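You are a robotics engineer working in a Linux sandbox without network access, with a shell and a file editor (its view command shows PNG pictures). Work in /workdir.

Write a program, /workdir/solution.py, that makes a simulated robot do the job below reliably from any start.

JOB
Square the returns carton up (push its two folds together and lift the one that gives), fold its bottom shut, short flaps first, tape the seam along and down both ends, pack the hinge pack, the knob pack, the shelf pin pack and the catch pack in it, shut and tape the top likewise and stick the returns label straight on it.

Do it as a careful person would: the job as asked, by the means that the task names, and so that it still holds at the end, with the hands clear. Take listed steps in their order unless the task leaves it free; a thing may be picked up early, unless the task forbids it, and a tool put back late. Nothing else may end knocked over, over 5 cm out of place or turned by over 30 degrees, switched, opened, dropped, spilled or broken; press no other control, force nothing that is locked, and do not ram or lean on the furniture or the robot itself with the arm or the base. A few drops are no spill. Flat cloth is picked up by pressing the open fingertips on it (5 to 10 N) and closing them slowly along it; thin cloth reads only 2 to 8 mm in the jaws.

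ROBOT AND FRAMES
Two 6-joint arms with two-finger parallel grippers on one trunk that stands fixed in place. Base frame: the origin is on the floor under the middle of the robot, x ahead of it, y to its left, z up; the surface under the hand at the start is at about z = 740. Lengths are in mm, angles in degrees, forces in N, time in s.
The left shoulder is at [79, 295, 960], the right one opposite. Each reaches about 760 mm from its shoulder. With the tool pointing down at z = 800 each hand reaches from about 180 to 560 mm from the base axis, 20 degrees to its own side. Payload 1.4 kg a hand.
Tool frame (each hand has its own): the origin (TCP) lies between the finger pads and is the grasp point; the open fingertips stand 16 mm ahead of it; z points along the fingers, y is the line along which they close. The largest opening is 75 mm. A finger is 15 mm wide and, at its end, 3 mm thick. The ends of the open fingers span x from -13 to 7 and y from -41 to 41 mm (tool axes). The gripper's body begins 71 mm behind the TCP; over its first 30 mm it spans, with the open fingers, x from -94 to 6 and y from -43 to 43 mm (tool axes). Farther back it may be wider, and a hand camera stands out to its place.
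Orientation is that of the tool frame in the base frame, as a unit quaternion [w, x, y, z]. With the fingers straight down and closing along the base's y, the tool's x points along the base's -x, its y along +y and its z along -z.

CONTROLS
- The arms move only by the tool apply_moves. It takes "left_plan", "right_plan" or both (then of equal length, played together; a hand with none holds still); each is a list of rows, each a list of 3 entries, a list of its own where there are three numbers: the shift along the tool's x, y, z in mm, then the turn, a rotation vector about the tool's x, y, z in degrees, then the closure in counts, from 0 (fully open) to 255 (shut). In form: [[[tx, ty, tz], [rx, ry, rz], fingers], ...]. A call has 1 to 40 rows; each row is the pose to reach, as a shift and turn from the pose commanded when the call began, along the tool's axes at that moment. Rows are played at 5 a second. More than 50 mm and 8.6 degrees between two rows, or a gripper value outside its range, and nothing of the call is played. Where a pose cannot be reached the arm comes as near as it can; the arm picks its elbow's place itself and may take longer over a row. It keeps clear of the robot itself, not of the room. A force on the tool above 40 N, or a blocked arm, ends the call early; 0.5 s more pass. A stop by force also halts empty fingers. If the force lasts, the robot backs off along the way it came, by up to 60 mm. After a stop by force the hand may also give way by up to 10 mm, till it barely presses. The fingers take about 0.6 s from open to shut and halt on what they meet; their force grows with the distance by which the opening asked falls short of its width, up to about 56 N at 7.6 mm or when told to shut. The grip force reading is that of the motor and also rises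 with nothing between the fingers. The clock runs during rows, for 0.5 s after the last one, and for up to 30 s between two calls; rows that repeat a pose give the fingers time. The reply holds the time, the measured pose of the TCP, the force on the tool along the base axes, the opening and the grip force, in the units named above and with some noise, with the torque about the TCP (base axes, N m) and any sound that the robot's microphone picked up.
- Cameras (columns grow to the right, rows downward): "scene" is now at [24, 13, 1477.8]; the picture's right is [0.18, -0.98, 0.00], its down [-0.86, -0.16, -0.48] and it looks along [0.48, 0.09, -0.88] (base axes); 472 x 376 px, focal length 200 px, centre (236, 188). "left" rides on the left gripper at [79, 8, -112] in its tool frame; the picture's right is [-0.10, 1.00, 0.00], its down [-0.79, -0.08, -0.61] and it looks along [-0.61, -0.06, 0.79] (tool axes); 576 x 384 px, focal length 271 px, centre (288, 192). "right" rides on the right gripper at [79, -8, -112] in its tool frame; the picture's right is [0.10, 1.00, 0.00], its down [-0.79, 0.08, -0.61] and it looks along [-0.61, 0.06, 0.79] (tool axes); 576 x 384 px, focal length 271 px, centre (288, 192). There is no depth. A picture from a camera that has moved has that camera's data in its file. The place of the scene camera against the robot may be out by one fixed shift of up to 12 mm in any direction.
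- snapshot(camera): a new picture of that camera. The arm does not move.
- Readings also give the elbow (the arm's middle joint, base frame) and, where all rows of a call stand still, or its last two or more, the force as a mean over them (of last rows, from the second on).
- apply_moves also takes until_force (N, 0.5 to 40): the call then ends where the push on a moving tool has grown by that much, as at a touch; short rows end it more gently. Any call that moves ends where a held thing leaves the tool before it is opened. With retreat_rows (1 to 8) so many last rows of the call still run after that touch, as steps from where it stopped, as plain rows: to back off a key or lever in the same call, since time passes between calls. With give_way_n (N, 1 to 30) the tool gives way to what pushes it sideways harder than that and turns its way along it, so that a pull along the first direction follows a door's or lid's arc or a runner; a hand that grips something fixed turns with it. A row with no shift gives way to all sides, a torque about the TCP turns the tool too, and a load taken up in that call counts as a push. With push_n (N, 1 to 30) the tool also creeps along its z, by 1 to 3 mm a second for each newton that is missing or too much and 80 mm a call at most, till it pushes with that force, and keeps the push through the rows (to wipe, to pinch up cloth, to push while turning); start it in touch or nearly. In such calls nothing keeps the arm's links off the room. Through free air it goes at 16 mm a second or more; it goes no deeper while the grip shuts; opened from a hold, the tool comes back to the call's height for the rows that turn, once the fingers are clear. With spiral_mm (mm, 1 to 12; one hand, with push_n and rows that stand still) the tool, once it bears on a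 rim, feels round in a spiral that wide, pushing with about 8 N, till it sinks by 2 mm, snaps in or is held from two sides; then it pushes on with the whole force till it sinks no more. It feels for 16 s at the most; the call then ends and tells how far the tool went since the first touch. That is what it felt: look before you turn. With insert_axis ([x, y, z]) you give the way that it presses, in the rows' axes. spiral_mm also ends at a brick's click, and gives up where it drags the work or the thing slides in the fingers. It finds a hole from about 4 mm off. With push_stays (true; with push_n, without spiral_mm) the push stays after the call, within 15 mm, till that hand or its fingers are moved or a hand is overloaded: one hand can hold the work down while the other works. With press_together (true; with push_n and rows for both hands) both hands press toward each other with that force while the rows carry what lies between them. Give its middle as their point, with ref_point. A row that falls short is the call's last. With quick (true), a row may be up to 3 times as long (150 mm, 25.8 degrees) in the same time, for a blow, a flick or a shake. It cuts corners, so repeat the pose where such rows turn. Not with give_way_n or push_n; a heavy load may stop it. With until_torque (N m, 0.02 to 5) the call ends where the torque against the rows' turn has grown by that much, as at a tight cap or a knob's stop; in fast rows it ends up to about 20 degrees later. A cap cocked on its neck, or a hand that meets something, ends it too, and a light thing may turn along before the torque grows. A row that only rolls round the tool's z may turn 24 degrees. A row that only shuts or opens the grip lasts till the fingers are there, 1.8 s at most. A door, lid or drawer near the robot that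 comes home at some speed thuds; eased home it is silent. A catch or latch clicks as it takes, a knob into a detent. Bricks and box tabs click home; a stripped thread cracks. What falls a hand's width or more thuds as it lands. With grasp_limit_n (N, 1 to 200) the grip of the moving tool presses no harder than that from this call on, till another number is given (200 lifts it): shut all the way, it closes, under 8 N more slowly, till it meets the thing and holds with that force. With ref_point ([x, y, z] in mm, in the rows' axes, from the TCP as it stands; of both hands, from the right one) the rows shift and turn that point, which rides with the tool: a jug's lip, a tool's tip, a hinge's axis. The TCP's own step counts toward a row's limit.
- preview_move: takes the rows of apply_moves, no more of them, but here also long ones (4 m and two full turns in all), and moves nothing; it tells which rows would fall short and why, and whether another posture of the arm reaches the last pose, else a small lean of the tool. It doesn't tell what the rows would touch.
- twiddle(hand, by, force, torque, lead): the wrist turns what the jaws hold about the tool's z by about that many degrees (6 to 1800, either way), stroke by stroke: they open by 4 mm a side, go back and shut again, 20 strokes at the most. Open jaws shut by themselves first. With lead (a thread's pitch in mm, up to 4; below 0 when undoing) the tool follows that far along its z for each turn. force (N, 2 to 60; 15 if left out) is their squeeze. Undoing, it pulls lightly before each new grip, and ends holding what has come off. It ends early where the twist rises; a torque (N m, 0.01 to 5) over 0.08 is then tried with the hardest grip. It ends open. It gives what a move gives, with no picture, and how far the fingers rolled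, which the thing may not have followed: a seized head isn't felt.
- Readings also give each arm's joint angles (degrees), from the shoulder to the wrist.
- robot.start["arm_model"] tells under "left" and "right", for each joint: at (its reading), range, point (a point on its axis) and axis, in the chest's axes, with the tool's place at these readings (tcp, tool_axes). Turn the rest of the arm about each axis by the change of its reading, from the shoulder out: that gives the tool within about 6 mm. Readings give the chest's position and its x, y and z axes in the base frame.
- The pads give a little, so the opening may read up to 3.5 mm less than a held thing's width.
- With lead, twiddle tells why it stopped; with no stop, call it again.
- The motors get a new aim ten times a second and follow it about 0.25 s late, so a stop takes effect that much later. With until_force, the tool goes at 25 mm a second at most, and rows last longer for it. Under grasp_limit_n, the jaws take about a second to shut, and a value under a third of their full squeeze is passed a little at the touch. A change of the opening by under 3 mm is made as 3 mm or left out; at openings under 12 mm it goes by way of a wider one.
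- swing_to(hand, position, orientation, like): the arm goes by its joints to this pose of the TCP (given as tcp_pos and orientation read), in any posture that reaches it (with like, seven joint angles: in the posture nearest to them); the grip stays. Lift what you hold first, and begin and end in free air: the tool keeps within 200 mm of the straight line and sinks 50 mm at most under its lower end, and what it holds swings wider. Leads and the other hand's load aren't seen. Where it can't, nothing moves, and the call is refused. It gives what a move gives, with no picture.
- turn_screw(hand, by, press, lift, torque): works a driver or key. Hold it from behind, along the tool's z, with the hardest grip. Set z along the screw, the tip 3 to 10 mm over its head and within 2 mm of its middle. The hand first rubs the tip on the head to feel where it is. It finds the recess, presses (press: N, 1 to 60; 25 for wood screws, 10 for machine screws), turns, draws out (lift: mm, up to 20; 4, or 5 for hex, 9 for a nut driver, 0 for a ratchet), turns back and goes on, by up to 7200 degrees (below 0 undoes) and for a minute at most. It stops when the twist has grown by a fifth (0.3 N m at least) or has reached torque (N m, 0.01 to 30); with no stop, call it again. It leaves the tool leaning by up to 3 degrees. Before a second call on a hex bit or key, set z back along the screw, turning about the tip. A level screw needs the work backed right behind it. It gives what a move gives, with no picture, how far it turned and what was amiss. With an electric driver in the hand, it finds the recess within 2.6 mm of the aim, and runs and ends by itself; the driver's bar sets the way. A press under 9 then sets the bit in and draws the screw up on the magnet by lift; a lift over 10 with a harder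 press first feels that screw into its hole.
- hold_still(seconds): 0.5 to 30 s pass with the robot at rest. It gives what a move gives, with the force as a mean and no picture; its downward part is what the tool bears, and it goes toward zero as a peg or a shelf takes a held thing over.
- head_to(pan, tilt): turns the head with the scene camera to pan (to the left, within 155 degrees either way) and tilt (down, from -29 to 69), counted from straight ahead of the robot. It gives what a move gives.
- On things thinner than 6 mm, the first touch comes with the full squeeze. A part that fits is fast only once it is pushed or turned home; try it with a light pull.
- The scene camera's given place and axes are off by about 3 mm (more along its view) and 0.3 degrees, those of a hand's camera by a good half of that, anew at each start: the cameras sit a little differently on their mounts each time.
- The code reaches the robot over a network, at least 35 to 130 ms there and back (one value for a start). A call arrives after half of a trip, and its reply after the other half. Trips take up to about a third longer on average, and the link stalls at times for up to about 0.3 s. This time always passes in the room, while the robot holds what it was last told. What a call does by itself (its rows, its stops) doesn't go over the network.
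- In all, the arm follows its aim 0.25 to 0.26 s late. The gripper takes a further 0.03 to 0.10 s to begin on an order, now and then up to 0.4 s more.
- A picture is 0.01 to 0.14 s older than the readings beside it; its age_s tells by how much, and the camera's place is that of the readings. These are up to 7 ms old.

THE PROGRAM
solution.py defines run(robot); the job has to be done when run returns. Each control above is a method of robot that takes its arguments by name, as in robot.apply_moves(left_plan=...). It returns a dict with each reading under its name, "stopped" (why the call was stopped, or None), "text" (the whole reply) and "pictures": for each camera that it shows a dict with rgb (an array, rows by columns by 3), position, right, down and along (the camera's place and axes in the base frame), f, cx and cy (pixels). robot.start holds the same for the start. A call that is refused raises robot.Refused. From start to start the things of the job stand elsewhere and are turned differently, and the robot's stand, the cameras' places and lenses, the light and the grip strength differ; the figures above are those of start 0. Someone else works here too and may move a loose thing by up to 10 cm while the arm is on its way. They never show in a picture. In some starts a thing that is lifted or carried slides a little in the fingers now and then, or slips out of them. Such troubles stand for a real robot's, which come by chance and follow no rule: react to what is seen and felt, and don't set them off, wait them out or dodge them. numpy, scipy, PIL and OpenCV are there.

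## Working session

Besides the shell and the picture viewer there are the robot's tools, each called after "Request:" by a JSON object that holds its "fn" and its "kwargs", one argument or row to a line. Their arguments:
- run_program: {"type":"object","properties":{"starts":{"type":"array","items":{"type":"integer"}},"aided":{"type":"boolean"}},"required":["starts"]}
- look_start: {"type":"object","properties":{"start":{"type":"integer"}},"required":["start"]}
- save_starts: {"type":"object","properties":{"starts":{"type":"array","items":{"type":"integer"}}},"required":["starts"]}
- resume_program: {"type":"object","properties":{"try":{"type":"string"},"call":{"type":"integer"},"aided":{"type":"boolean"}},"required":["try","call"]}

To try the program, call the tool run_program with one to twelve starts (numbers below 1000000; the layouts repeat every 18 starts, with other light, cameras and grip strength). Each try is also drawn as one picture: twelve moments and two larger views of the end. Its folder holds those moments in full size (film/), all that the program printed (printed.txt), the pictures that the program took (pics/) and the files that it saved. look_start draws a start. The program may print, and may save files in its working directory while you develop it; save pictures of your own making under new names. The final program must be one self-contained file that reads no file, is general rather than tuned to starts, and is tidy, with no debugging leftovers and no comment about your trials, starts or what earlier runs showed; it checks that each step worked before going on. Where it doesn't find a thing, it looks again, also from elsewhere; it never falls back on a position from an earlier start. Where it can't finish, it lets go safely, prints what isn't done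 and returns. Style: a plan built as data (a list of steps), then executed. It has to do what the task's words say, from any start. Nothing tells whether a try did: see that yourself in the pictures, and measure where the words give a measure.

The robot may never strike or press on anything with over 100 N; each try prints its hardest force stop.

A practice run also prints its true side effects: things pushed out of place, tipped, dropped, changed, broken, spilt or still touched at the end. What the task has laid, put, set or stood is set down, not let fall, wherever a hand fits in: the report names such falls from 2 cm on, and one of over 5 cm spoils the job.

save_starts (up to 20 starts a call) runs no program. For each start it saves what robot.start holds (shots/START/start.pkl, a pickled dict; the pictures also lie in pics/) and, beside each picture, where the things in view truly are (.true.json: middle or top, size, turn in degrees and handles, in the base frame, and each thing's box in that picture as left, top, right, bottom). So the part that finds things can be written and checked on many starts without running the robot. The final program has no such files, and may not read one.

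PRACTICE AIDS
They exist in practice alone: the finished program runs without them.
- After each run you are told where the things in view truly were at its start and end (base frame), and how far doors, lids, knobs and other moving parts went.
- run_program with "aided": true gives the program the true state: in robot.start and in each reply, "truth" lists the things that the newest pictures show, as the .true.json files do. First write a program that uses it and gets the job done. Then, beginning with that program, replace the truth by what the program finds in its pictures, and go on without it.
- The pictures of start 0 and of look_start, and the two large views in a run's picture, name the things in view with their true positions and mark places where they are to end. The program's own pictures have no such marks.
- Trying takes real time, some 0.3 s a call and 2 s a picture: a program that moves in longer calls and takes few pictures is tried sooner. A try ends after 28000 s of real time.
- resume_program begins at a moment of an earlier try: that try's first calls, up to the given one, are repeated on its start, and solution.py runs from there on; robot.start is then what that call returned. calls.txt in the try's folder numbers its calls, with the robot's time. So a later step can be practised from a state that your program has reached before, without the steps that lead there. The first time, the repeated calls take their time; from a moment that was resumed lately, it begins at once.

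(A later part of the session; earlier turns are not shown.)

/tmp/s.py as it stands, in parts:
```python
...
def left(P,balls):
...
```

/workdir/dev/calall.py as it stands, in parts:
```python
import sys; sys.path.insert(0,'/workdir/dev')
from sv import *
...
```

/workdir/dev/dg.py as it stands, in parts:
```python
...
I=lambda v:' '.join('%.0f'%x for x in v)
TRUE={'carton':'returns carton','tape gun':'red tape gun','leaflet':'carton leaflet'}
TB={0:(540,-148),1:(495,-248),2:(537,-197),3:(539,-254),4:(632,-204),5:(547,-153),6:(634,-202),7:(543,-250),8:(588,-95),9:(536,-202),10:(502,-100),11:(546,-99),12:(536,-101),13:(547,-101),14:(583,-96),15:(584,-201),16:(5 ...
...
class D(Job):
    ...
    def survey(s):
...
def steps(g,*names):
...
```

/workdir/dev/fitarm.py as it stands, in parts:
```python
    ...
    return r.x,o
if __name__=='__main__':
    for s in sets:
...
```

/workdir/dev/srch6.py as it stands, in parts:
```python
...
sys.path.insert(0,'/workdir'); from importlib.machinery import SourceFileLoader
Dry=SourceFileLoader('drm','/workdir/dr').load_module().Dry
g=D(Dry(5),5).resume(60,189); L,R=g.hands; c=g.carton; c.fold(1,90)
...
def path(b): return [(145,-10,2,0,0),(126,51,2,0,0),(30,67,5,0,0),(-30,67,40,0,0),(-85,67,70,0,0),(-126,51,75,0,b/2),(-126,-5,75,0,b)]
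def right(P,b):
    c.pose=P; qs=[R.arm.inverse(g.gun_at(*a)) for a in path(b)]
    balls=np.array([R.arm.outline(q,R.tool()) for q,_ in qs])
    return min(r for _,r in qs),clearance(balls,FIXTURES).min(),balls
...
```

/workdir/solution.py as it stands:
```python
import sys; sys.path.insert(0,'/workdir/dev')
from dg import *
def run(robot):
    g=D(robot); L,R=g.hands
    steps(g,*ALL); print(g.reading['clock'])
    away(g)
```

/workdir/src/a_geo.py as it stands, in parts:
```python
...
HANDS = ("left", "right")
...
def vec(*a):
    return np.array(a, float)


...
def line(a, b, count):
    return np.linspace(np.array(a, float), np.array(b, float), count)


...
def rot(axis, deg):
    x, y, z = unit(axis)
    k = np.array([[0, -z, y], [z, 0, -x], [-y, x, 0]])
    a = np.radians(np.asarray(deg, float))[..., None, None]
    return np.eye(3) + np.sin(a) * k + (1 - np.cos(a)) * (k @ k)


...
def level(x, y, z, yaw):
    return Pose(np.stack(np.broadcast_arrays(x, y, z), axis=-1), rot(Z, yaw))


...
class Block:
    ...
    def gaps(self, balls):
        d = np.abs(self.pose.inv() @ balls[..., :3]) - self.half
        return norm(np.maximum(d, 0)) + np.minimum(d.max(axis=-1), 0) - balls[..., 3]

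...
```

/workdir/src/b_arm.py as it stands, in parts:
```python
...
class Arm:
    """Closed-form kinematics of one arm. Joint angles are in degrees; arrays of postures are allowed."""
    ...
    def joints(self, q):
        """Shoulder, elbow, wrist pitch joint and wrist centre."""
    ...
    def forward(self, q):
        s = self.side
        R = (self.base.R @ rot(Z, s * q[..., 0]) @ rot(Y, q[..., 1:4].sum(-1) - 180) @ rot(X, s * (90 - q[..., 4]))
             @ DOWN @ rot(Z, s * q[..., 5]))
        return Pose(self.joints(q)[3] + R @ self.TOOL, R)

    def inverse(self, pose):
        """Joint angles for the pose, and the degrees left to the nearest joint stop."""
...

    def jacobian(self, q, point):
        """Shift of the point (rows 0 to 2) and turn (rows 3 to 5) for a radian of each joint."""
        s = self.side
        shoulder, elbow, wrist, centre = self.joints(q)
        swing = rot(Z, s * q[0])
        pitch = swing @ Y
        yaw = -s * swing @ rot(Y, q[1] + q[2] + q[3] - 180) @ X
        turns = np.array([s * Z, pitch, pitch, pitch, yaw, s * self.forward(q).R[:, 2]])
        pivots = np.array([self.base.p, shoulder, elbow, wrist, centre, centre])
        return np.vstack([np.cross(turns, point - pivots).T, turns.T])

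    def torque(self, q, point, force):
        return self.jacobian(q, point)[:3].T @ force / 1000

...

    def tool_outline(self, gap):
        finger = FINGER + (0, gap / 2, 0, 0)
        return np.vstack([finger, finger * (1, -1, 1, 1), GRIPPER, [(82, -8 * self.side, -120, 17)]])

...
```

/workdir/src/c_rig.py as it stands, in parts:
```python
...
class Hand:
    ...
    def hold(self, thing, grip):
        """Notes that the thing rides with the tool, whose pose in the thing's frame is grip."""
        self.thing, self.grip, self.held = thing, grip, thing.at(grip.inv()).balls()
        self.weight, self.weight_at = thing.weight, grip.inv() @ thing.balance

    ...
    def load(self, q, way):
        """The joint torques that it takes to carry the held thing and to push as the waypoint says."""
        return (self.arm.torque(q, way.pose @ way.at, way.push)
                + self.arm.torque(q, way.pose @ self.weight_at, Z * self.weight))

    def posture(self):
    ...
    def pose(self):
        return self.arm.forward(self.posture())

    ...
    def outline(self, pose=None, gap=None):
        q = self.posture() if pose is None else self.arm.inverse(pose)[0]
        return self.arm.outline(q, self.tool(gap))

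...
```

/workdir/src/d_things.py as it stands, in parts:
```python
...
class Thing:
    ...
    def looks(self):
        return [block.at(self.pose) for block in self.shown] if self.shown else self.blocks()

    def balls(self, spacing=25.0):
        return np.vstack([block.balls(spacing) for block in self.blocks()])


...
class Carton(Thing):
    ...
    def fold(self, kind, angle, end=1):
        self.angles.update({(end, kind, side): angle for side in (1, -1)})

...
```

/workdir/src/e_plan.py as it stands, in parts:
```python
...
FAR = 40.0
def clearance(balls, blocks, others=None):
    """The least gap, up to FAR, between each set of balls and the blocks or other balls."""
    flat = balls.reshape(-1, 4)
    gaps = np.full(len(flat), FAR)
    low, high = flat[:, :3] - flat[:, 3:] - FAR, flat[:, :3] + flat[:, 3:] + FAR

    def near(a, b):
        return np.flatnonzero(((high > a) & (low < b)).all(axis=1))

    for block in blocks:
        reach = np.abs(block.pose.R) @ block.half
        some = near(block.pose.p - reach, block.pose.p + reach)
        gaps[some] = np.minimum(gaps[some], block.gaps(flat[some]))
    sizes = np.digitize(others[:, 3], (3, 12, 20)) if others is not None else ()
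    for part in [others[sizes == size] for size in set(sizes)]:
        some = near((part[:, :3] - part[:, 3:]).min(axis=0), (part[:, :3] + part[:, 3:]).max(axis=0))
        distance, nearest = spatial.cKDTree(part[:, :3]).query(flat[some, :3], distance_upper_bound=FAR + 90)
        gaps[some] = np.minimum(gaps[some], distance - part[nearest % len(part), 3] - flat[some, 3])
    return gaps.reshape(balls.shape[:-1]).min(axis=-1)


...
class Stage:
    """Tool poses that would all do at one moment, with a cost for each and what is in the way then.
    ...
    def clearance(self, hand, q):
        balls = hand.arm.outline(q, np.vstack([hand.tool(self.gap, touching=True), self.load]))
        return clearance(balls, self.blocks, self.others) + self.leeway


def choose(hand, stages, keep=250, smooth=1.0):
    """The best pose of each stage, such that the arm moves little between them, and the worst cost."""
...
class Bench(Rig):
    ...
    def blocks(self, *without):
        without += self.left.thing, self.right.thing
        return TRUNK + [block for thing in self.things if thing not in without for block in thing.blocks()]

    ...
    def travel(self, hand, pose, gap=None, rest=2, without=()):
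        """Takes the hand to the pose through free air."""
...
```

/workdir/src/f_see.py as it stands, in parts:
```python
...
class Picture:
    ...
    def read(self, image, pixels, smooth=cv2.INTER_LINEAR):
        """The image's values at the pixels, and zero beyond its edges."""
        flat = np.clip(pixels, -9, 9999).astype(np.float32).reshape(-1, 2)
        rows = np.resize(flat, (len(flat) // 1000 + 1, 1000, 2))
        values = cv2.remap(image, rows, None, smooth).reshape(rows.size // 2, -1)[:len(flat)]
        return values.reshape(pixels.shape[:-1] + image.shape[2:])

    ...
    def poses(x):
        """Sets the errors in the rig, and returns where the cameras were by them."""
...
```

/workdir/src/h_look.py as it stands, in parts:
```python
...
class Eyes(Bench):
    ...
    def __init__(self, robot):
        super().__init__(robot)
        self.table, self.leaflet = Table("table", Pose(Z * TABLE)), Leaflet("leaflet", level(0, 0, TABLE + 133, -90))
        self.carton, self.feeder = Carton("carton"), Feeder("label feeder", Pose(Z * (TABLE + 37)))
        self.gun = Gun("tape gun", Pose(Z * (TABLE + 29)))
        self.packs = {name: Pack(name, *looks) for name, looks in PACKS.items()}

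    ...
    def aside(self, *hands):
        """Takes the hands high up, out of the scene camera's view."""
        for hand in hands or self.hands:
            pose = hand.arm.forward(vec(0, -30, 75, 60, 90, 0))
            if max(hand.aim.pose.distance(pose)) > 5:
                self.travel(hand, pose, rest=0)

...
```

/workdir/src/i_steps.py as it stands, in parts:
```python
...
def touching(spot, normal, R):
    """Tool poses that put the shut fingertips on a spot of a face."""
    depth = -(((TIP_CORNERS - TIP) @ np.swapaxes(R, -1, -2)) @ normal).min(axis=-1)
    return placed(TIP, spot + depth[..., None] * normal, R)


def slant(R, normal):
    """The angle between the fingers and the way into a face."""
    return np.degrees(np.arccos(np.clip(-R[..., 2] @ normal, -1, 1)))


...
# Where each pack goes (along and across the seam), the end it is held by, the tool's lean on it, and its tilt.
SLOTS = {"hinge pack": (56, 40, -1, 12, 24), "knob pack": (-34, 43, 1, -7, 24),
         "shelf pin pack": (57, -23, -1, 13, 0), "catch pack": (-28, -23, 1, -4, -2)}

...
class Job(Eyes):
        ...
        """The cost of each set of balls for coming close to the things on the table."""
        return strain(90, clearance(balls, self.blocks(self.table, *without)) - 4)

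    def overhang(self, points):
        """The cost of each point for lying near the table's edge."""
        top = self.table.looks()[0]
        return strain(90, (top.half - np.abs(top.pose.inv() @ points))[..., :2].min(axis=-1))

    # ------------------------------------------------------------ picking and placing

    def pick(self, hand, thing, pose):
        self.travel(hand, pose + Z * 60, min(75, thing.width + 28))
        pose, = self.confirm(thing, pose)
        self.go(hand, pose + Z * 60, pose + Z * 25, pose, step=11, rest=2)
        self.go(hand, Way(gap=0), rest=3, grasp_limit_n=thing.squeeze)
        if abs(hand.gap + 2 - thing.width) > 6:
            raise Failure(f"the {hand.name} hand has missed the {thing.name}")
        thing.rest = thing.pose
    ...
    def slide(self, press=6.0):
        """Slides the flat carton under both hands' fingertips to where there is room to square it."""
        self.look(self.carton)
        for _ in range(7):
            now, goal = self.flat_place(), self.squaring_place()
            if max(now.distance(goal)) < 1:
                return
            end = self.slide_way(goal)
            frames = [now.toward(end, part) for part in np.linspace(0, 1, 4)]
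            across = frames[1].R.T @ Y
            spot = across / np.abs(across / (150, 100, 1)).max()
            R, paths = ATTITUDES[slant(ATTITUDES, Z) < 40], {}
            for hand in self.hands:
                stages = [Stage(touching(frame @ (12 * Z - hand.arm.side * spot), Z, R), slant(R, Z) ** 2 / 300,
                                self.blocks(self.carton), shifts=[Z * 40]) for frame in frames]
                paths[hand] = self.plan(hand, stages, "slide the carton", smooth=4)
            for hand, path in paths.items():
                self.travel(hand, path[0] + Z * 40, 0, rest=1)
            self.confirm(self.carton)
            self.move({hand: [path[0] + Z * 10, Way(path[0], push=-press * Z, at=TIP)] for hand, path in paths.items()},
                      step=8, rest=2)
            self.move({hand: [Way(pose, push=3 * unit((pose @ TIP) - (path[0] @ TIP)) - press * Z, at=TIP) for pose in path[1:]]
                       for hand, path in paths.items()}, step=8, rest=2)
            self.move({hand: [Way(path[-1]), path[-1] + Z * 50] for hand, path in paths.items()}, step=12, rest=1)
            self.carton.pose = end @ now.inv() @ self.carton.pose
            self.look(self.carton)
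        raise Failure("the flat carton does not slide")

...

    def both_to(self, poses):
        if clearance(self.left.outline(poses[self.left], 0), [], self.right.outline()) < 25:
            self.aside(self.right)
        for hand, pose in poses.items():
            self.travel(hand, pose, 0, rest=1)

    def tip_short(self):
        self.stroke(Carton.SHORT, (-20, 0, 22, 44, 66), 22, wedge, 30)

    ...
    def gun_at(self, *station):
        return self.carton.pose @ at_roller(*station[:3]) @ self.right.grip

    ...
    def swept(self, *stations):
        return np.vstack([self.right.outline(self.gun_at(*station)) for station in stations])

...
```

```bash
cd /workdir; python3 - <<'E'
p='src/i_steps.py'; s=open(p).read()
old=s[s.index("    def both_to(self, poses):"):s.index("    def tip_short")]
s=s.replace(old,'')
s=s.replace('''    # ------------------------------------------------------------ picking and placing
''','''    def both_to(self, poses, gap=0):
        if clearance(self.left.outline(poses[self.left], gap), [], self.right.outline()) < 30:
            self.aside(self.right)
        self.travel(self.left, poses[self.left], gap, rest=0)
        self.travel(self.right, poses[self.right], gap)

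    # ------------------------------------------------------------ picking and placing
''')
s=s.replace('''            for hand, path in paths.items():
                self.travel(hand, path[0] + Z * 40, 0, rest=1)
''','''            self.both_to({hand: path[0] + Z * 40 for hand, path in paths.items()})
''')
s=s.replace('''        for hand, path in paths.items():
            self.travel(hand, path[0] + Z * 45, 50, rest=1)
''','''        self.both_to({hand: path[0] + Z * 45 for hand, path in paths.items()}, 50)
''')
open(p,'w').write(s)
E
(./dr 0 1 2 3 4 5 6 7 8 > /tmp/dA.txt 2>&1 &) ; timeout 570 ./dr 9 10 11 12 13 14 15 16 17 > /tmp/dB.txt 2>&1; sed -e 's/= survey //; s/= \(square\|tip_short\|fold_short [0-9]*\|fold_long -*1\|crease_long\|stow [a-z ]*pack\) //g' /tmp/dA.txt /tmp/dB.txt | cut -c1-220
```

```text
#### layout 0
= park_gun 320 -720 769 10 = slide 410 -230 746 -90   grip l stand the carton up: cost 52 room 20 18 31 39 58 35 23 37 37 31 16 clear 6 17 24 13 8 6 6 6 6 6 40
= stand_up 440 -130 874 -90   plan l fold the flaps: cost 42 room 53 54 55 42 45 49 48 clear 36 16 16 16 16 15 6
= tape   plan l turn the carton over: cost 33 room 43 32 25 23 19 13 13 clear 16 16 16 16 16 16 6
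= lay_over   plan l turn the carton over: cost 58 room 34 28 36 35 31 24 24 clear 3 13 13 16 16 16 9
= set_upright   grip l fetch the catch pack: cost 1089 room 64 68 5 5 clear -8 29 15 15
  FAILED stow no hand has room to fetch the catch pack
534.8
#### layout 1
= park_gun 320 -720 769 10 = slide 380 -300 746 -98   grip l stand the carton up: cost 56 room 24 21 34 46 54 35 23 37 37 31 16 clear 7 13 26 16 11 7 7 7 7 7 40
= stand_up 440 -150 874 -90   plan l fold the flaps: cost 42 room 33 30 35 37 40 44 42 clear 36 16 16 16 16 15 6
= tape   plan l turn the carton over: cost 56 room 20 19 32 35 32 28 33 clear 13 16 16 16 16 11 3
= lay_over   plan l turn the carton over: cost 58 room 34 34 49 44 32 23 23 clear 3 12 16 16 14 16 9
= set_upright = shift 400 -220 795 -94   plan l fold the flaps: cost 44 room 17 12 22 4 15 clear 29 13 13 10 8
  plan l hold the carton: cost 1066 room 36 clear 0
  FAILED tape the left hand has no room to hold the carton
756.4
#### layout 2
= park_gun 320 -720 769 10 = slide 400 -240 746 -98   grip l stand the carton up: cost 52 room 22 18 33 41 49 35 23 37 37 31 16 clear 6 22 24 13 8 6 6 6 6 6 40
= stand_up 440 -130 874 -90   plan l fold the flaps: cost 42 room 53 54 55 42 45 49 48 clear 36 16 16 16 16 15 6
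= tape = lay_over = set_upright = shift 430 -220 795 -94   plan l fold the flaps: cost 39 room 20 27 22 6 18 clear 23 12 12 8 8
  plan l hold the carton: cost 1087 room 23 clear -2
  FAILED tape the left hand has no room to hold the carton
771.2000000000003
#### layout 3
= park_gun 320 -720 769 10 = slide 333 -306 746 -96   grip l stand the carton up: cost 1164 room 22 20 32 42 60 32 17 40 40 28 9 clear 7 -6 26 16 11 7 7 7 7 7 40
  FAILED stand_up no hand has room to stand the carton up
80.0
#### layout 4
= park_gun 320 -720 769 10 = slide 420 -190 746 -98   grip l stand the carton up: cost 52 room 21 16 29 36 41 35 23 37 37 31 16 clear 6 31 24 13 8 6 6 6 6 6 40
  FAILED stand_up no free way for the left hand
98.19999999999999
#### layout 5
= park_gun 320 -720 769 10 = slide 400 -200 746 -90   grip l stand the carton up: cost 54 room 17 14 26 33 51 35 23 37 37 31 16 clear 6 9 24 13 8 6 6 6 6 6 40
= stand_up 440 -130 874 -90   plan l fold the flaps: cost 42 room 53 54 55 42 45 49 48 clear 36 16 16 16 16 15 6
= tape = lay_over = set_upright = shift 450 -200 795 -94   plan l hold the carton: cost 1059 room 34 clear 1
  FAILED tape the left hand has no room to hold the carton
784.2000000000003
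#### layout 6
= park_gun 320 -720 769 10 = slide 400 -190 746 -86   grip l stand the carton up: cost 54 room 16 14 24 31 49 35 23 37 37 31 16 clear 6 9 24 13 8 6 6 6 6 6 40
  FAILED stand_up no free way for the left hand
98.59999999999998
#### layout 7
= park_gun 320 -720 769 10 = slide 380 -210 746 -82   grip r stand the carton up: cost 1131 room 5 6 9 20 26 13 -3 31 31 7 -9 clear 7 12 7 7 7 7 7 6 6 7 16
  FAILED stand_up no hand has room to stand the carton up
94.6
#### layout 8
= park_gun 360 -720 769 -130 = slide 410 -180 746 -90   grip l stand the carton up: cost 55 room 16 13 23 30 50 35 23 37 37 31 16 clear 6 17 24 13 8 6 6 6 6 6 40
= stand_up 440 -130 874 -90   plan l fold the flaps: cost 42 room 53 54 55 42 45 49 48 clear 36 16 16 16 16 15 6
= tape = lay_over = set_upright = shift 450 -210 795 -94   plan l hold the carton: cost 1068 room 20 clear 0
  FAILED tape the left hand has no room to hold the carton
766.8000000000001
```

```bash
cd /workdir; cat > dev/top.py <<'E'
import sys,os
os.environ['DRY']='1'; sys.path[:0]=['/workdir/dev','/workdir']
from dg import *
import importlib.machinery
dr=importlib.machinery.SourceFileLoader('dr','/workdir/dr').load_module()
def top(g,title='',extra=(),sc=0.25):
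    W,H=int(1300*sc),int(720*sc); im=np.full((H,W,3),255,np.uint8)
    px=lambda p:np.int32(np.stack([(500-p[...,1])*sc,(880-p[...,0])*sc],-1))
    for v in range(200,900,100): cv2.line(im,tuple(px(vec(v,500))),tuple(px(vec(v,-800))),(235,235,235))
    for v in range(-800,500,100): cv2.line(im,tuple(px(vec(160,v))),tuple(px(vec(880,v))),(235,235,235) if v else (180,180,180))
    col={'table':(150,150,150),'carton':(30,110,170),'leaflet':(0,0,0),'label feeder':(120,120,0),'tape gun':(0,0,255),'hinge pack':(255,0,0),'knob pack':(0,160,0),'shelf pin pack':(160,0,160),'catch pack':(0,140,255)}
    for th in g.things:
        for b in (th.looks() if th.name=='table' else th.blocks()): cv2.polylines(im,[cv2.convexHull(px(b.balls(9999)[:,:3]))],True,col[th.name],1)
    for pts,c in extra: cv2.polylines(im,[cv2.convexHull(px(pts[:,:3]))],True,c,1)
    cv2.putText(im,title,(3,14),0,0.5,(0,0,0)); return im
def sheet(ims,name,cols=3):
    while len(ims)%cols: ims.append(ims[0]*0+255)
    cv2.imwrite(name,np.vstack([np.hstack(ims[i:i+cols]) for i in range(0,len(ims),cols)]))
def start(n):
    g=D(dr.Dry(n)); g.survey(); return g
if __name__=='__main__': sheet([top(start(n),str(n)) for n in range(18)],'/tmp/top.png',4)
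E
python3 dev/top.py
```

```text
(no output)
```

View /tmp/top.png

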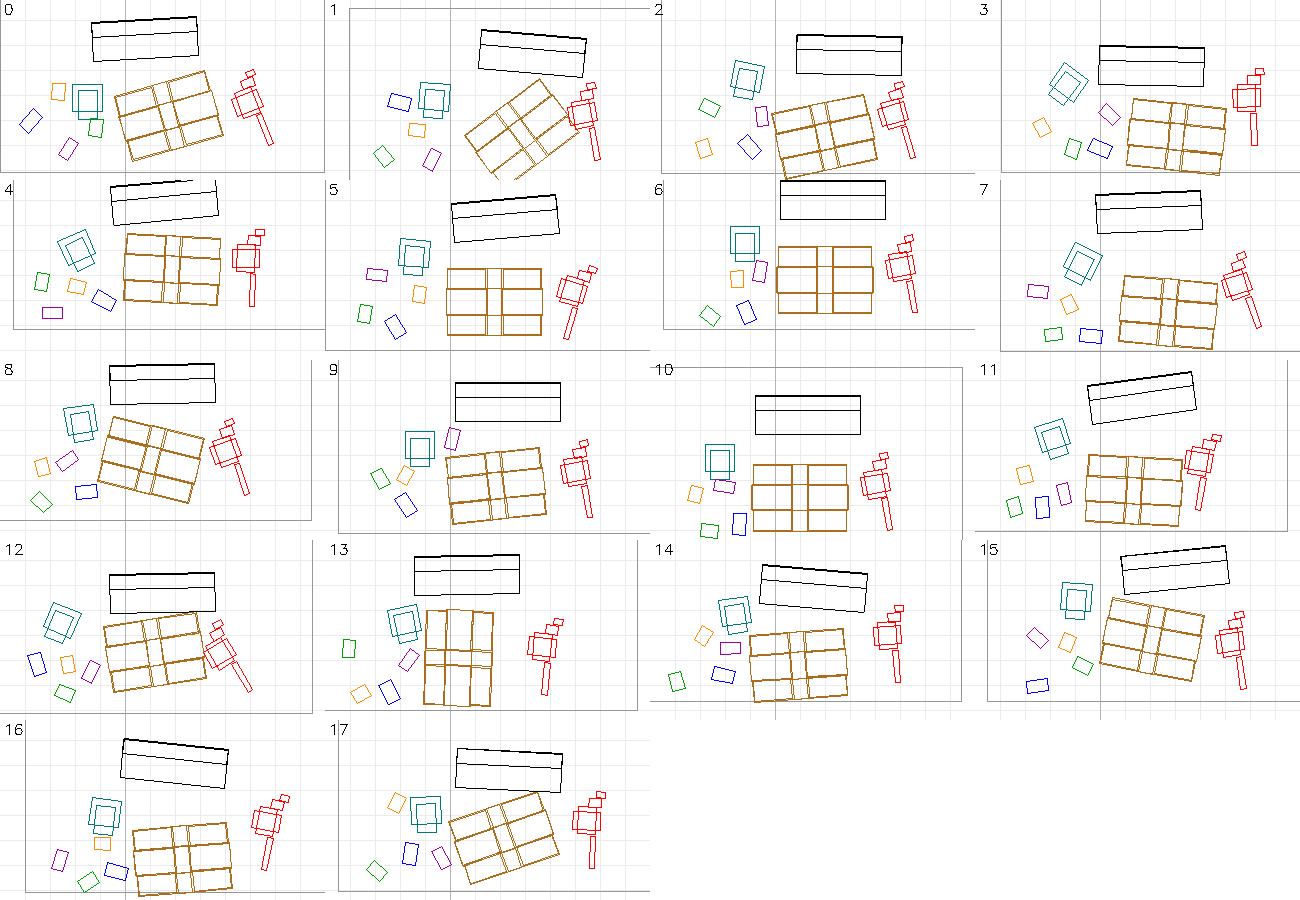

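```bash
cd /workdir; cat > /tmp/t2.py <<'E'
import sys; sys.path.insert(0,'/workdir/dev')
from top import *
import cProfile,pstats
g=D(dr.Dry(5))
cProfile.run('steps(g,*ALL)','/tmp/prof')
p=pstats.Stats('/tmp/prof'); p.sort_stats('cumtime').print_stats(32)
E
OMP_NUM_THREADS=1 python3 /tmp/t2.py | cut -c1-150 | tail -40; python3 -c "import numpy,scipy;print(numpy.__version__,scipy.__version__)"; env | grep -i thread
```

```text
         16222419 function calls (16195371 primitive calls) in 86.237 seconds

   Ordered by: cumulative time
   List reduced from 355 to 32 due to restriction <32>

   ncalls  tottime  percall  cumtime  percall filename:lineno(function)
        1    0.000    0.000   86.237   86.237 {built-in method builtins.exec}
        1    0.000    0.000   86.237   86.237 <string>:1(<module>)
        1    0.001    0.001   86.237   86.237 /workdir/dev/dg.py:163(steps)
     2135    7.337    0.003   57.214    0.027 /workdir/src/e_plan.py:9(clearance)
      645    0.021    0.000   45.085    0.070 /workdir/src/e_plan.py:45(clearance)
    64282   20.588    0.000   43.836    0.001 /workdir/src/e_plan.py:15(near)
       74    0.156    0.002   26.925    0.364 /workdir/src/e_plan.py:50(choose)
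   671867   25.464    0.000   25.464    0.000 {method 'reduce' of 'numpy.ufunc' objects}
       26    0.001    0.000   23.827    0.916 /workdir/dev/dg.py:89(plan)
       77    0.026    0.000   22.229    0.289 /workdir/src/e_plan.py:151(travel)
    65602    0.118    0.000   22.082    0.000 {method 'all' of 'numpy.ndarray' objects}
       36    0.012    0.000   19.016    0.528 /workdir/src/e_plan.py:72(rate)
        6    0.004    0.001   18.659    3.110 /workdir/src/i_steps.py:498(stroke)
      283    0.012    0.000   18.272    0.065 /workdir/dev/dg.py:75(play)
      283    0.087    0.000   17.651    0.062 /workdir/src/c_rig.py:121(play)
     3488    0.004    0.000   15.604    0.004 {built-in method builtins.min}
     3564    0.068    0.000   14.777    0.004 /workdir/src/c_rig.py:69(command)
       12    0.004    0.000   13.618    1.135 /workdir/src/i_steps.py:484(flap_path)
       77    0.020    0.000   13.158    0.171 /workdir/src/e_plan.py:82(route)
        2    0.001    0.000   12.786    6.393 /workdir/src/i_steps.py:611(tape)
     1359    0.240    0.000   12.669    0.009 /workdir/src/e_plan.py:94(free)
        4    0.001    0.000   12.503    3.126 /workdir/src/i_steps.py:459(stow)
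      206    0.025    0.000   11.980    0.058 /workdir/src/c_rig.py:100(move)
       12    0.000    0.000   11.908    0.992 /workdir/dev/dg.py:97(plan_grip)
    22254    0.159    0.000   11.894    0.001 /workdir/src/b_arm.py:87(torque)
       27    0.000    0.000   11.866    0.439 /workdir/dev/dg.py:98(<genexpr>)
    22254    0.555    0.000   11.735    0.001 /workdir/src/b_arm.py:76(jacobian)
     1320    0.014    0.000   11.061    0.008 /workdir/src/e_plan.py:100(joined)
        2    0.002    0.001   10.504    5.252 /workdir/src/i_steps.py:365(turn)
        1    0.002    0.002    9.818    9.818 /workdir/src/i_steps.py:219(slide)
        4    0.001    0.000    9.742    2.435 /workdir/src/i_steps.py:547(fold_long)


2.3.5 1.16.1
```

```bash
cd /workdir; grep -n "jacobian\|\.torque(" src/*.py dev/dg.py; python3 - <<'E'
p='src/e_plan.py'; s=open(p).read()
s=s.replace('''    low, high = flat[:, :3] - flat[:, 3:] - FAR, flat[:, :3] + flat[:, 3:] + FAR

    def near(a, b):
        return np.flatnonzero(((high > a) & (low < b)).all(axis=1))
''','''    *places, radii = flat.T.copy()
    low, high = places - (radii + FAR), places + (radii + FAR)

    def near(a, b):
        close = (high[2] > a[2]) & (low[2] < b[2])
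        for k in (0, 1):
            close &= (high[k] > a[k]) & (low[k] < b[k])
        return np.flatnonzero(close)
''')
s=s.replace('''        gaps[some] = np.minimum(gaps[some], block.gaps(flat[some]))
''','''        if len(some):
            gaps[some] = np.minimum(gaps[some], block.gaps(flat[some]))
''')
open(p,'w').write(s)
p='src/b_arm.py'; s=open(p).read()
old=s[s.index("    def jacobian"):s.index("    def tool_outline")]
new='''    def torques(self, q, points, forces):
        """The torque about each joint (columns) of each force at its point (rows)."""
        s = self.side
        shoulder, elbow, wrist, centre = self.joints(q)
        swing = rot(Z, s * q[0])
        nod = swing @ rot(Y, q[1:4].sum() - 180)
        turns = np.array([s * Z, *[swing @ Y] * 3, -s * nod @ X, -s * nod @ rot(X, s * (90 - q[4])) @ Z])
        levers = np.array(points)[:, None] - (self.base.p, shoulder, elbow, wrist, centre, centre)
        return (np.cross(levers, np.array(forces)[:, None]) * turns).sum(axis=-1) / 1000

    def sag(self, q):
        """How far the links bend under their own weight."""
        points = *self.joints(q)[1:], self.forward(q) @ (-37, 0, -111)
        borne = np.arange(6) < vec(2, 3, 4, 6)[:, None]
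        return self.FLEX * (self.torques(q, points, np.outer((-12, -9, -4, -9), Z)) * borne).sum(axis=0)

'''
s=s.replace(old,new)
open(p,'w').write(s)
p='src/c_rig.py'; s=open(p).read()
s=s.replace('''        return (self.arm.torque(q, way.pose @ way.at, way.push)
                + self.arm.torque(q, way.pose @ self.weight_at, Z * self.weight))
''','''        return self.arm.torques(q, way.pose @ (way.at, self.weight_at), (way.push, Z * self.weight)).sum(axis=0)
''')
open(p,'w').write(s)
E
python3 - <<'E'
import sys,importlib.util
sys.path.insert(0,'/workdir/src')
from b_arm import *
import b_arm
sp=importlib.util.spec_from_file_location('old','/workdir/bak/c10/b_arm.py'); old=importlib.util.module_from_spec(sp); sp.loader.exec_module(old)
for h in HANDS:
    q=vec(20,30,80,40,70,33); print(Arm(h).sag(q)-old.Arm(h).sag(q), Arm(h).torques(q,[(300,100,800)],[(3,4,5)])-old.Arm(h).torque(q,vec(300,100,800),vec(3,4,5)))
E
OMP_NUM_THREADS=1 python3 /tmp/t2.py | cut -c1-150 | tail -42 | head -22
```

```text
src/b_arm.py:76:    def jacobian(self, q, point):
src/b_arm.py:88:        return self.jacobian(q, point)[:3].T @ force / 1000
src/b_arm.py:94:        return self.FLEX * sum(self.torque(q, at, -weight * Z) * (np.arange(6) < k) for weight, at, k in weights)
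src/c_rig.py:47:        return (self.arm.torque(q, way.pose @ way.at, way.push)
src/c_rig.py:48:                + self.arm.torque(q, way.pose @ self.weight_at, Z * self.weight))
[0.0000000e+00 0.0000000e+00 0.0000000e+00 0.0000000e+00 0.0000000e+00
 6.9388939e-18] [[ 0.00000000e+00  2.22044605e-16 -2.22044605e-16  2.77555756e-17
   1.11022302e-16  0.00000000e+00]]
[0.0000000e+00 0.0000000e+00 0.0000000e+00 0.0000000e+00 0.0000000e+00
 6.9388939e-18] [[0.00000000e+00 0.00000000e+00 0.00000000e+00 2.22044605e-16
  2.22044605e-16 0.00000000e+00]]
Tue Dec 29 13:32:33 2026    /tmp/prof

         9558564 function calls (9531516 primitive calls) in 34.653 seconds

   Ordered by: cumulative time
   List reduced from 356 to 32 due to restriction <32>

   ncalls  tottime  percall  cumtime  percall filename:lineno(function)
        1    0.000    0.000   34.653   34.653 {built-in method builtins.exec}
        1    0.000    0.000   34.653   34.653 <string>:1(<module>)
        1    0.001    0.001   34.653   34.653 /workdir/dev/dg.py:163(steps)
     2135    6.059    0.003   15.504    0.007 /workdir/src/e_plan.py:9(clearance)
      645    0.021    0.000   14.134    0.022 /workdir/src/e_plan.py:50(clearance)
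       77    0.025    0.000   11.026    0.143 /workdir/src/e_plan.py:156(travel)
       74    0.152    0.002   10.126    0.137 /workdir/src/e_plan.py:55(choose)
       26    0.001    0.000    8.815    0.339 /workdir/dev/dg.py:89(plan)
      283    0.013    0.000    8.770    0.031 /workdir/dev/dg.py:75(play)
        6    0.005    0.001    8.173    1.362 /workdir/src/i_steps.py:498(stroke)
      283    0.085    0.000    8.158    0.029 /workdir/src/c_rig.py:120(play)
        2    0.001    0.001    6.191    3.096 /workdir/src/i_steps.py:611(tape)
      206    0.025    0.000    5.979    0.029 /workdir/src/c_rig.py:99(move)
       12    0.004    0.000    5.690    0.474 /workdir/src/i_steps.py:484(flap_path)
```

```bash
cd /workdir; cat > /tmp/t3.py <<'E'
import sys; sys.path.insert(0,'/workdir/dev')
from top import *
g=start(5); g.things=[g.table,g.carton]; c=g.carton; c.lean=0
c.fold(0,90);c.fold(1,90);c.fold(0,90,-1);c.fold(1,90,-1)
R=g.right; R.hold(g.gun,WORK_GRIP); R.gap=20
stations = (165, -14, 3), (126, 65, 3), (-10, 64, 30), (-80, 63, 84), (-126, -20, 85), (-175, 10, 40)
for h in (134,55):
  for x,y,yaw in [(430,-120,-86),(430,-160,-86),(430,-200,-86),(400,-160,-86),(400,-200,-86),(400,-160,-94),(400,-160,-78),(430,-160,-78),(430,-160,-70)]:
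    c.pose=level(x,y,TABLE+h,yaw)
    qs=[R.arm.inverse(g.gun_at(*s)) for s in stations]
    last = [(-80, 67, 84),(-106, 63, 85), (-121, 60, 85), (-126, 46, 85), (-126, -20, 85)]
    others=g.swept(*last)
    A = ATTITUDES[slant(ATTITUDES, Z) < 52]; out=[]
    for sp in [(-60,-60),(-30,-60),(0,-60),(40,-60),(80,-60),(0,-30),(40,-30),(40,0),(40,40),(80,0)]:
        st=Stage(c.pose@touching(vec(*sp,55),Z,A),slant(A,Z)**2/600,g.blocks(),0,others,shifts=[Z*25])
        out.append(choose(g.left,[st],keep=600)[1])
    print(h,x,y,yaw,'room',I([r for q,r in qs]),'| pin',I(out))
print(g.gun_at(*stations[4]).p,qs[4][0], g.gun_at(*stations[4]).R)
E
python3 /tmp/t3.py
```

```text
134 430 -120 -86 room 28 44 37 18 16 21 | pin 1 1 1 3 1073 1 4 4 13 43
134 430 -160 -86 room 29 44 41 20 17 23 | pin 2 4 6 31 1177 18 1056 1095 1154 1255
134 430 -200 -86 room 31 45 46 21 19 25 | pin 17 16 36 1201 1486 52 1209 1261 1644 1796
134 400 -160 -86 room 25 41 37 16 14 19 | pin 2 1 3 24 1191 5 29 1053 1101 1152
134 400 -200 -86 room 27 42 42 18 15 21 | pin 17 33 36 1158 1371 1052 1160 1238 1484 1664
134 400 -160 -94 room 21 39 28 12 11 15 | pin 4 11 23 1058 1321 35 1076 1089 1109 1265
134 400 -160 -78 room 30 44 45 20 18 24 | pin 12 3 11 1053 1214 20 1091 1132 1266 1403
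134 430 -160 -78 room 35 48 50 24 21 27 | pin 2 3 12 1064 1221 22 1106 1181 1363 1436
134 430 -160 -70 room 41 52 46 29 21 32 | pin 8 7 25 1116 1392 43 1097 1090 1110 1307
55 430 -120 -86 room 16 28 36 18 16 21 | pin 0 1 1 1 3 1 1 1 2 3
55 430 -160 -86 room 17 28 41 19 17 23 | pin 4 1 1 3 1127 7 3 3 3 1087
55 430 -200 -86 room 19 29 36 21 19 25 | pin 23 18 23 1064 1284 41 1090 51 1097 1272
55 400 -160 -86 room 11 24 36 16 14 19 | pin 4 1 1 2 1094 1 1 3 3 4
55 400 -200 -86 room 14 25 32 18 15 21 | pin 23 34 23 1078 1272 20 7 7 8 1145
55 400 -160 -94 room 6 21 28 12 10 15 | pin 18 7 16 1087 1277 14 22 7 5 1199
55 400 -160 -78 room 18 27 32 20 17 23 | pin 2 1 1 3 33 2 3 3 5 18
55 430 -160 -78 room 24 32 36 23 21 27 | pin 1 1 1 1 26 1 3 3 3 5
55 430 -160 -70 room 31 37 31 15 12 32 | pin 0 1 1 3 4 2 3 3 3 9
[324.  137.1 823.7] [ 78.3  67.7 100.9 -75.7 153.3 -82.2] [[ 0.3 -0.   1. ]
 [-1.   0.1  0.3]
 [-0.1 -1.  -0. ]]
```

```bash
cd /workdir; cat > /tmp/t3.py <<'E'
import sys; sys.path.insert(0,'/workdir/dev')
from top import *
g=start(5); c=g.carton; c.lean=0
for p in g.packs.values(): g.things.remove(p)
R=g.right; R.hold(g.gun,WORK_GRIP); R.gap=20
stations = (165, -14, 3), (126, 65, 3), (-10, 64, 30), (-80, 63, 84), (-126, -20, 85), (-175, 10, 40)
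B=g.blocks(c,g.table)
for h in (134,55):
  for x,y,yaw in [(430,-120,-86),(412,-120,-86),(430,-160,-86),(450,-120,-86),(450,-160,-86),(450,-140,-94),(470,-140,-86),(430,-160,-78)]:
    c.pose=level(x,y,TABLE+h,yaw); o=''
    for s in stations[3:]:
        b=R.outline(g.gun_at(*s)); m=min((bl.gaps(b).min(),k,bl.gaps(b).argmin()) for k,bl in enumerate(B)); o+=f' {m[0]:.0f} blk{m[1]} [{I(b[m[2]])}]'
    print(h,x,y,yaw,o)
E
python3 /tmp/t3.py; grep -n "TRUNK" -r dev/*.py | head -3
```

```text
134 430 -120 -86  15 blk1 [152 -53 1100 72] 10 blk0 [200 111 946 54] 15 blk1 [143 -85 1151 72]
134 412 -120 -86  6 blk1 [142 -54 1105 72] 2 blk0 [195 141 931 50] 9 blk1 [134 -87 1155 72]
134 430 -160 -86  19 blk1 [150 -78 1122 72] 15 blk0 [209 106 935 50] 27 blk1 [150 -85 1161 68]
134 450 -120 -86  26 blk1 [162 -52 1095 72] 18 blk0 [203 81 959 58] 23 blk1 [153 -82 1145 72]
134 450 -160 -86  28 blk1 [160 -76 1118 72] 26 blk0 [214 79 955 54] 34 blk1 [146 -113 1167 72]
134 450 -140 -94  50 blk1 [187 -48 1078 72] 7 blk0 [195 -12 968 72] 44 blk1 [178 -72 1129 72]
134 470 -140 -86  36 blk1 [172 -63 1102 72] 31 blk0 [217 67 964 58] 35 blk1 [160 -94 1152 72]
134 430 -160 -78  8 blk1 [136 -72 1117 68] -21 blk0 [176 101 912 45] 18 blk1 [136 -83 1161 63]
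55 430 -120 -86  21 blk0 [211 99 943 50] -35 blk0 [181 56 910 63] 15 blk1 [148 -70 1123 72]
55 412 -120 -86  10 blk0 [206 125 922 45] -42 blk0 [169 57 915 63] 7 blk1 [139 -71 1128 72]
55 430 -160 -86  22 blk0 [210 63 947 50] -21 blk0 [192 60 909 58] 23 blk1 [145 -96 1143 72]
55 450 -120 -86  33 blk1 [170 -33 1049 72] -34 blk0 [182 25 920 68] 25 blk1 [159 -68 1118 72]
55 450 -160 -86  34 blk1 [171 -52 1071 72] -13 blk0 [195 34 930 63] 31 blk1 [155 -94 1139 72]
55 450 -140 -94  51 blk0 [113 -194 996 45] -36 blk0 [156 -96 909 45] 47 blk1 [182 -62 1104 72]
55 470 -140 -86  44 blk1 [181 -43 1055 72] -16 blk0 [195 16 933 68] 36 blk1 [168 -79 1124 72]
55 430 -160 -78  -12 blk0 [182 56 920 45] -45 blk0 [164 61 892 54] 15 blk1 [133 -92 1138 68]
```

```bash
cd /workdir; ls; ls sv/5 | head -30; python3 - <<'E'
import pickle
T=pickle.load(open('/workdir/sv/5/truth.pk','rb'))
for k in ('carton leaflet','red tape gun','label feeder'): print(T.get(k))
print(list(T))
E
```

```text
bak
dev
dr
lg
pics
runs
shots
solution.py
src
start0
sv
v
cal.pk
calls.txt
film
film.png
free.pk
gauge.pk
left0.pkl
left0.png
left1.pkl
left1.png
left2.pkl
left2.png
left3.pkl
left3.png
left4.pkl
left4.png
left5.pkl
left5.png
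left6.pkl
left6.png
log.txt
pics
printed.txt
right0.pkl
right0.png
right1.pkl
right1.png
right2.pkl
right2.png
right3.pkl
{'name': 'carton leaflet', 'centre': [745.0, -219.0, 873.0], 'size': [420.0, 193.0, 265.0], 'yaw': -85.0, 'tilt': 0, 'foot_top_z': [740.0, 1005.0]}
{'name': 'red tape gun', 'centre': [398.0, -488.0, 769.0], 'size': [307.0, 125.0, 58.0], 'yaw': -16.0, 'tilt': 0, 'foot_top_z': [740.0, 798.0], 'handles': [[303.0, -479.0, 769.0]]}
{'name': 'label feeder', 'centre': [583.0, 142.0, 777.0], 'size': [120.0, 118.0, 75.0], 'yaw': -94.0, 'tilt': 0, 'foot_top_z': [740.0, 815.0]}
['returns carton', 'hinge pack', 'returns carton inside', 'knob pack', 'shelf pin pack', 'catch pack', 'returns label', 'returns carton left bottom flap', 'returns carton front bottom flap', 'returns carton left wall', 'returns carton back bottom flap', 'returns carton back wall', 'returns carton left top flap', 'returns carton front top flap', 'returns carton back top flap', 'label feeder', 'red tape gun', 'carton leaflet', 'returns carton right wall', 'returns carton right bottom flap']
```

```bash
cd /workdir; ls v | head -40; ls pics | head; grep -l leaf runs/0[0-3]*/solution.py | head -3; python3 - <<'E'
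import cv2,numpy as np,glob
ims=[cv2.resize(cv2.imread(f'/workdir/sv/5/{h}{k}.png'),None,fx=.4,fy=.4) for h in('left','right') for k in range(7)]
cv2.imwrite('/tmp/a.png',np.vstack([np.hstack(ims[:5]),np.hstack(ims[5:10]),np.hstack(ims[10:]+ims[:1])]))
E
```

```text
a.png
all1.png
all2.png
b.png
c.png
h.png
lay.png
o.png
s0.png
runs/004_start16/solution.py
```

View /tmp/a.png

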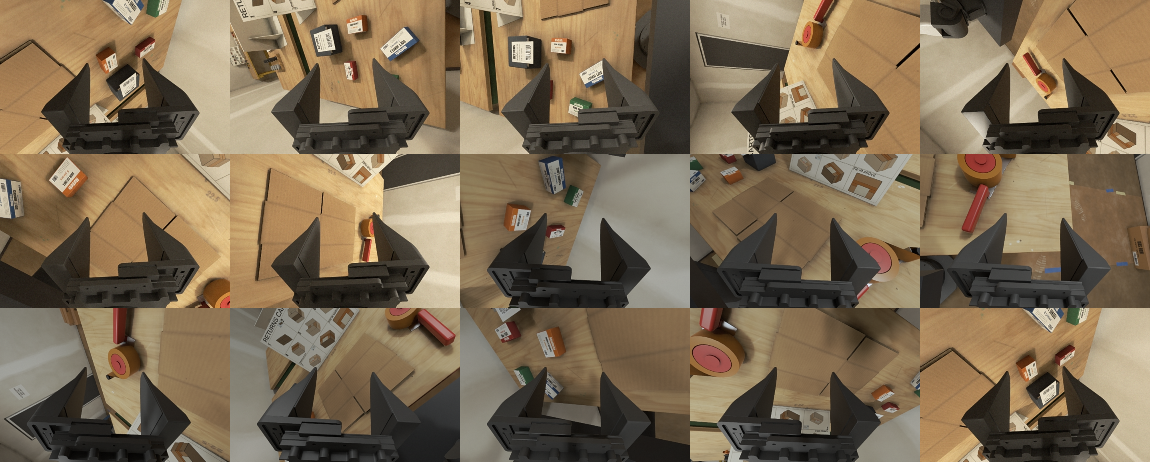

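```bash
cd /workdir; ls runs/004_start16 runs/004_start16/pics; cat runs/004_start16/solution.py | head -20
```

```text
runs/004_start16:
calls.txt
film
film.png
g3.pkl
g3.png
g4.pkl
g4.png
l0.pkl
l0.png
l1.pkl
l1.png
l2.pkl
l2.png
l3.pkl
l3.png
pics
printed.txt
solution.py

runs/004_start16/pics:
000_left.json
000_left.png
000_right.json
000_right.png
000_scene.json
000_scene.png
002_scene.json
002_scene.png
009_right.json
009_right.png
014_right.json
014_right.png
019_right.json
019_right.png
021_right.json
021_right.png
024_right.json
024_right.png
026_right.json
026_right.png
import sys; sys.path.insert(0,'/workdir/dev')
from lib1 import *
def run(robot):
    g=Rig(robot)
    g.both(([250,300,1000],DOWN),([330,-420,980],DOWN))
    g.snap('scene'); print(g.truth['red tape gun'])
    print(robot.preview_move(right_plan=[[[0,0,10],[0,0,0],0]]))
    print(robot.preview_move(right_plan=[[[-900,0,10],[0,0,0],0]]))
    T=V(560,-600,770)
    for i,(t,look,side,d) in enumerate([(V(450,-568,770),V(0,0,-1),Y,330),(T,V(.3,-.1,-1),Y,200),(T,V(.2,-.7,-1),V(1,.3,0),200),(T,V(0,-1,-.6),X,200),(V(480,-570,770),V(0,-1,-.4),X,250),(T,V(0,.5,-1),-X,220),(V(400,-570,770),V(0,0,-1),Y,240)]):
        p,R=cam_pose('right',t,look,side,d)
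        q,e=g.arm['right'].ik(p,R,g.q('right'))
        print(i,p,q,e)
        if e>5: continue
        g.go('right',g.cmd['right'][0]*V(1,1,0)+V(0,0,900),quiet=True)
        g.go('right',V(p[0],p[1],900),R,quiet=True)
        g.go('right',p,R); P=g.snap('right',f'g{i}'); print([t for t in P['truth'] if 'gun' in t['name'] or 'leaf' in t['name']])
    g.go('right',g.cmd['right'][0]*V(1,1,0)+V(0,0,930),quiet=True)
    g.go('right',V(400,-300,930),DOWN)
    for i,(t,look,side,d) in enumerate([(V(725,-199,873),V(1,0,-.5),Y,420),(V(715,-250,800),V(1,0,-.6),Y,230),(V(725,-130,850),V(1,0,-.5),Y,230),(V(735,-250,920),V(1,0,-.5),Y,230)]):
```

View /workdir/runs/004_start16/l0.png

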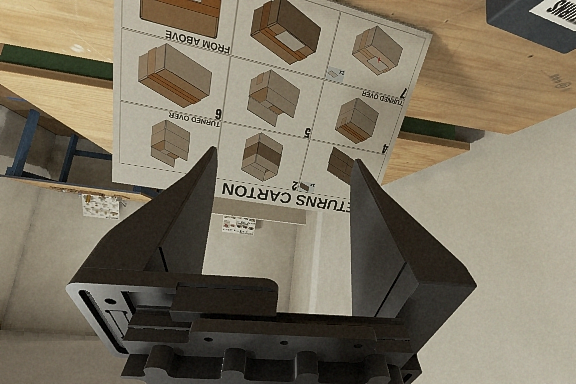

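```bash
cd /workdir; python3 - <<'E'
import cv2,numpy as np
ims=[cv2.imread(f'/workdir/runs/004_start16/l{k}.png')[::-1,::-1] for k in (0,1,2)]
a=cv2.resize(ims[0][170:384,140:470],None,fx=2.2,fy=2.2,interpolation=cv2.INTER_CUBIC)
b=cv2.resize(ims[1],None,fx=a.shape[0]/384,fy=a.shape[0]/384)
cv2.imwrite('/tmp/a.png',np.hstack([a,b[:a.shape[0]]]))
E
```

```text
(no output)
```

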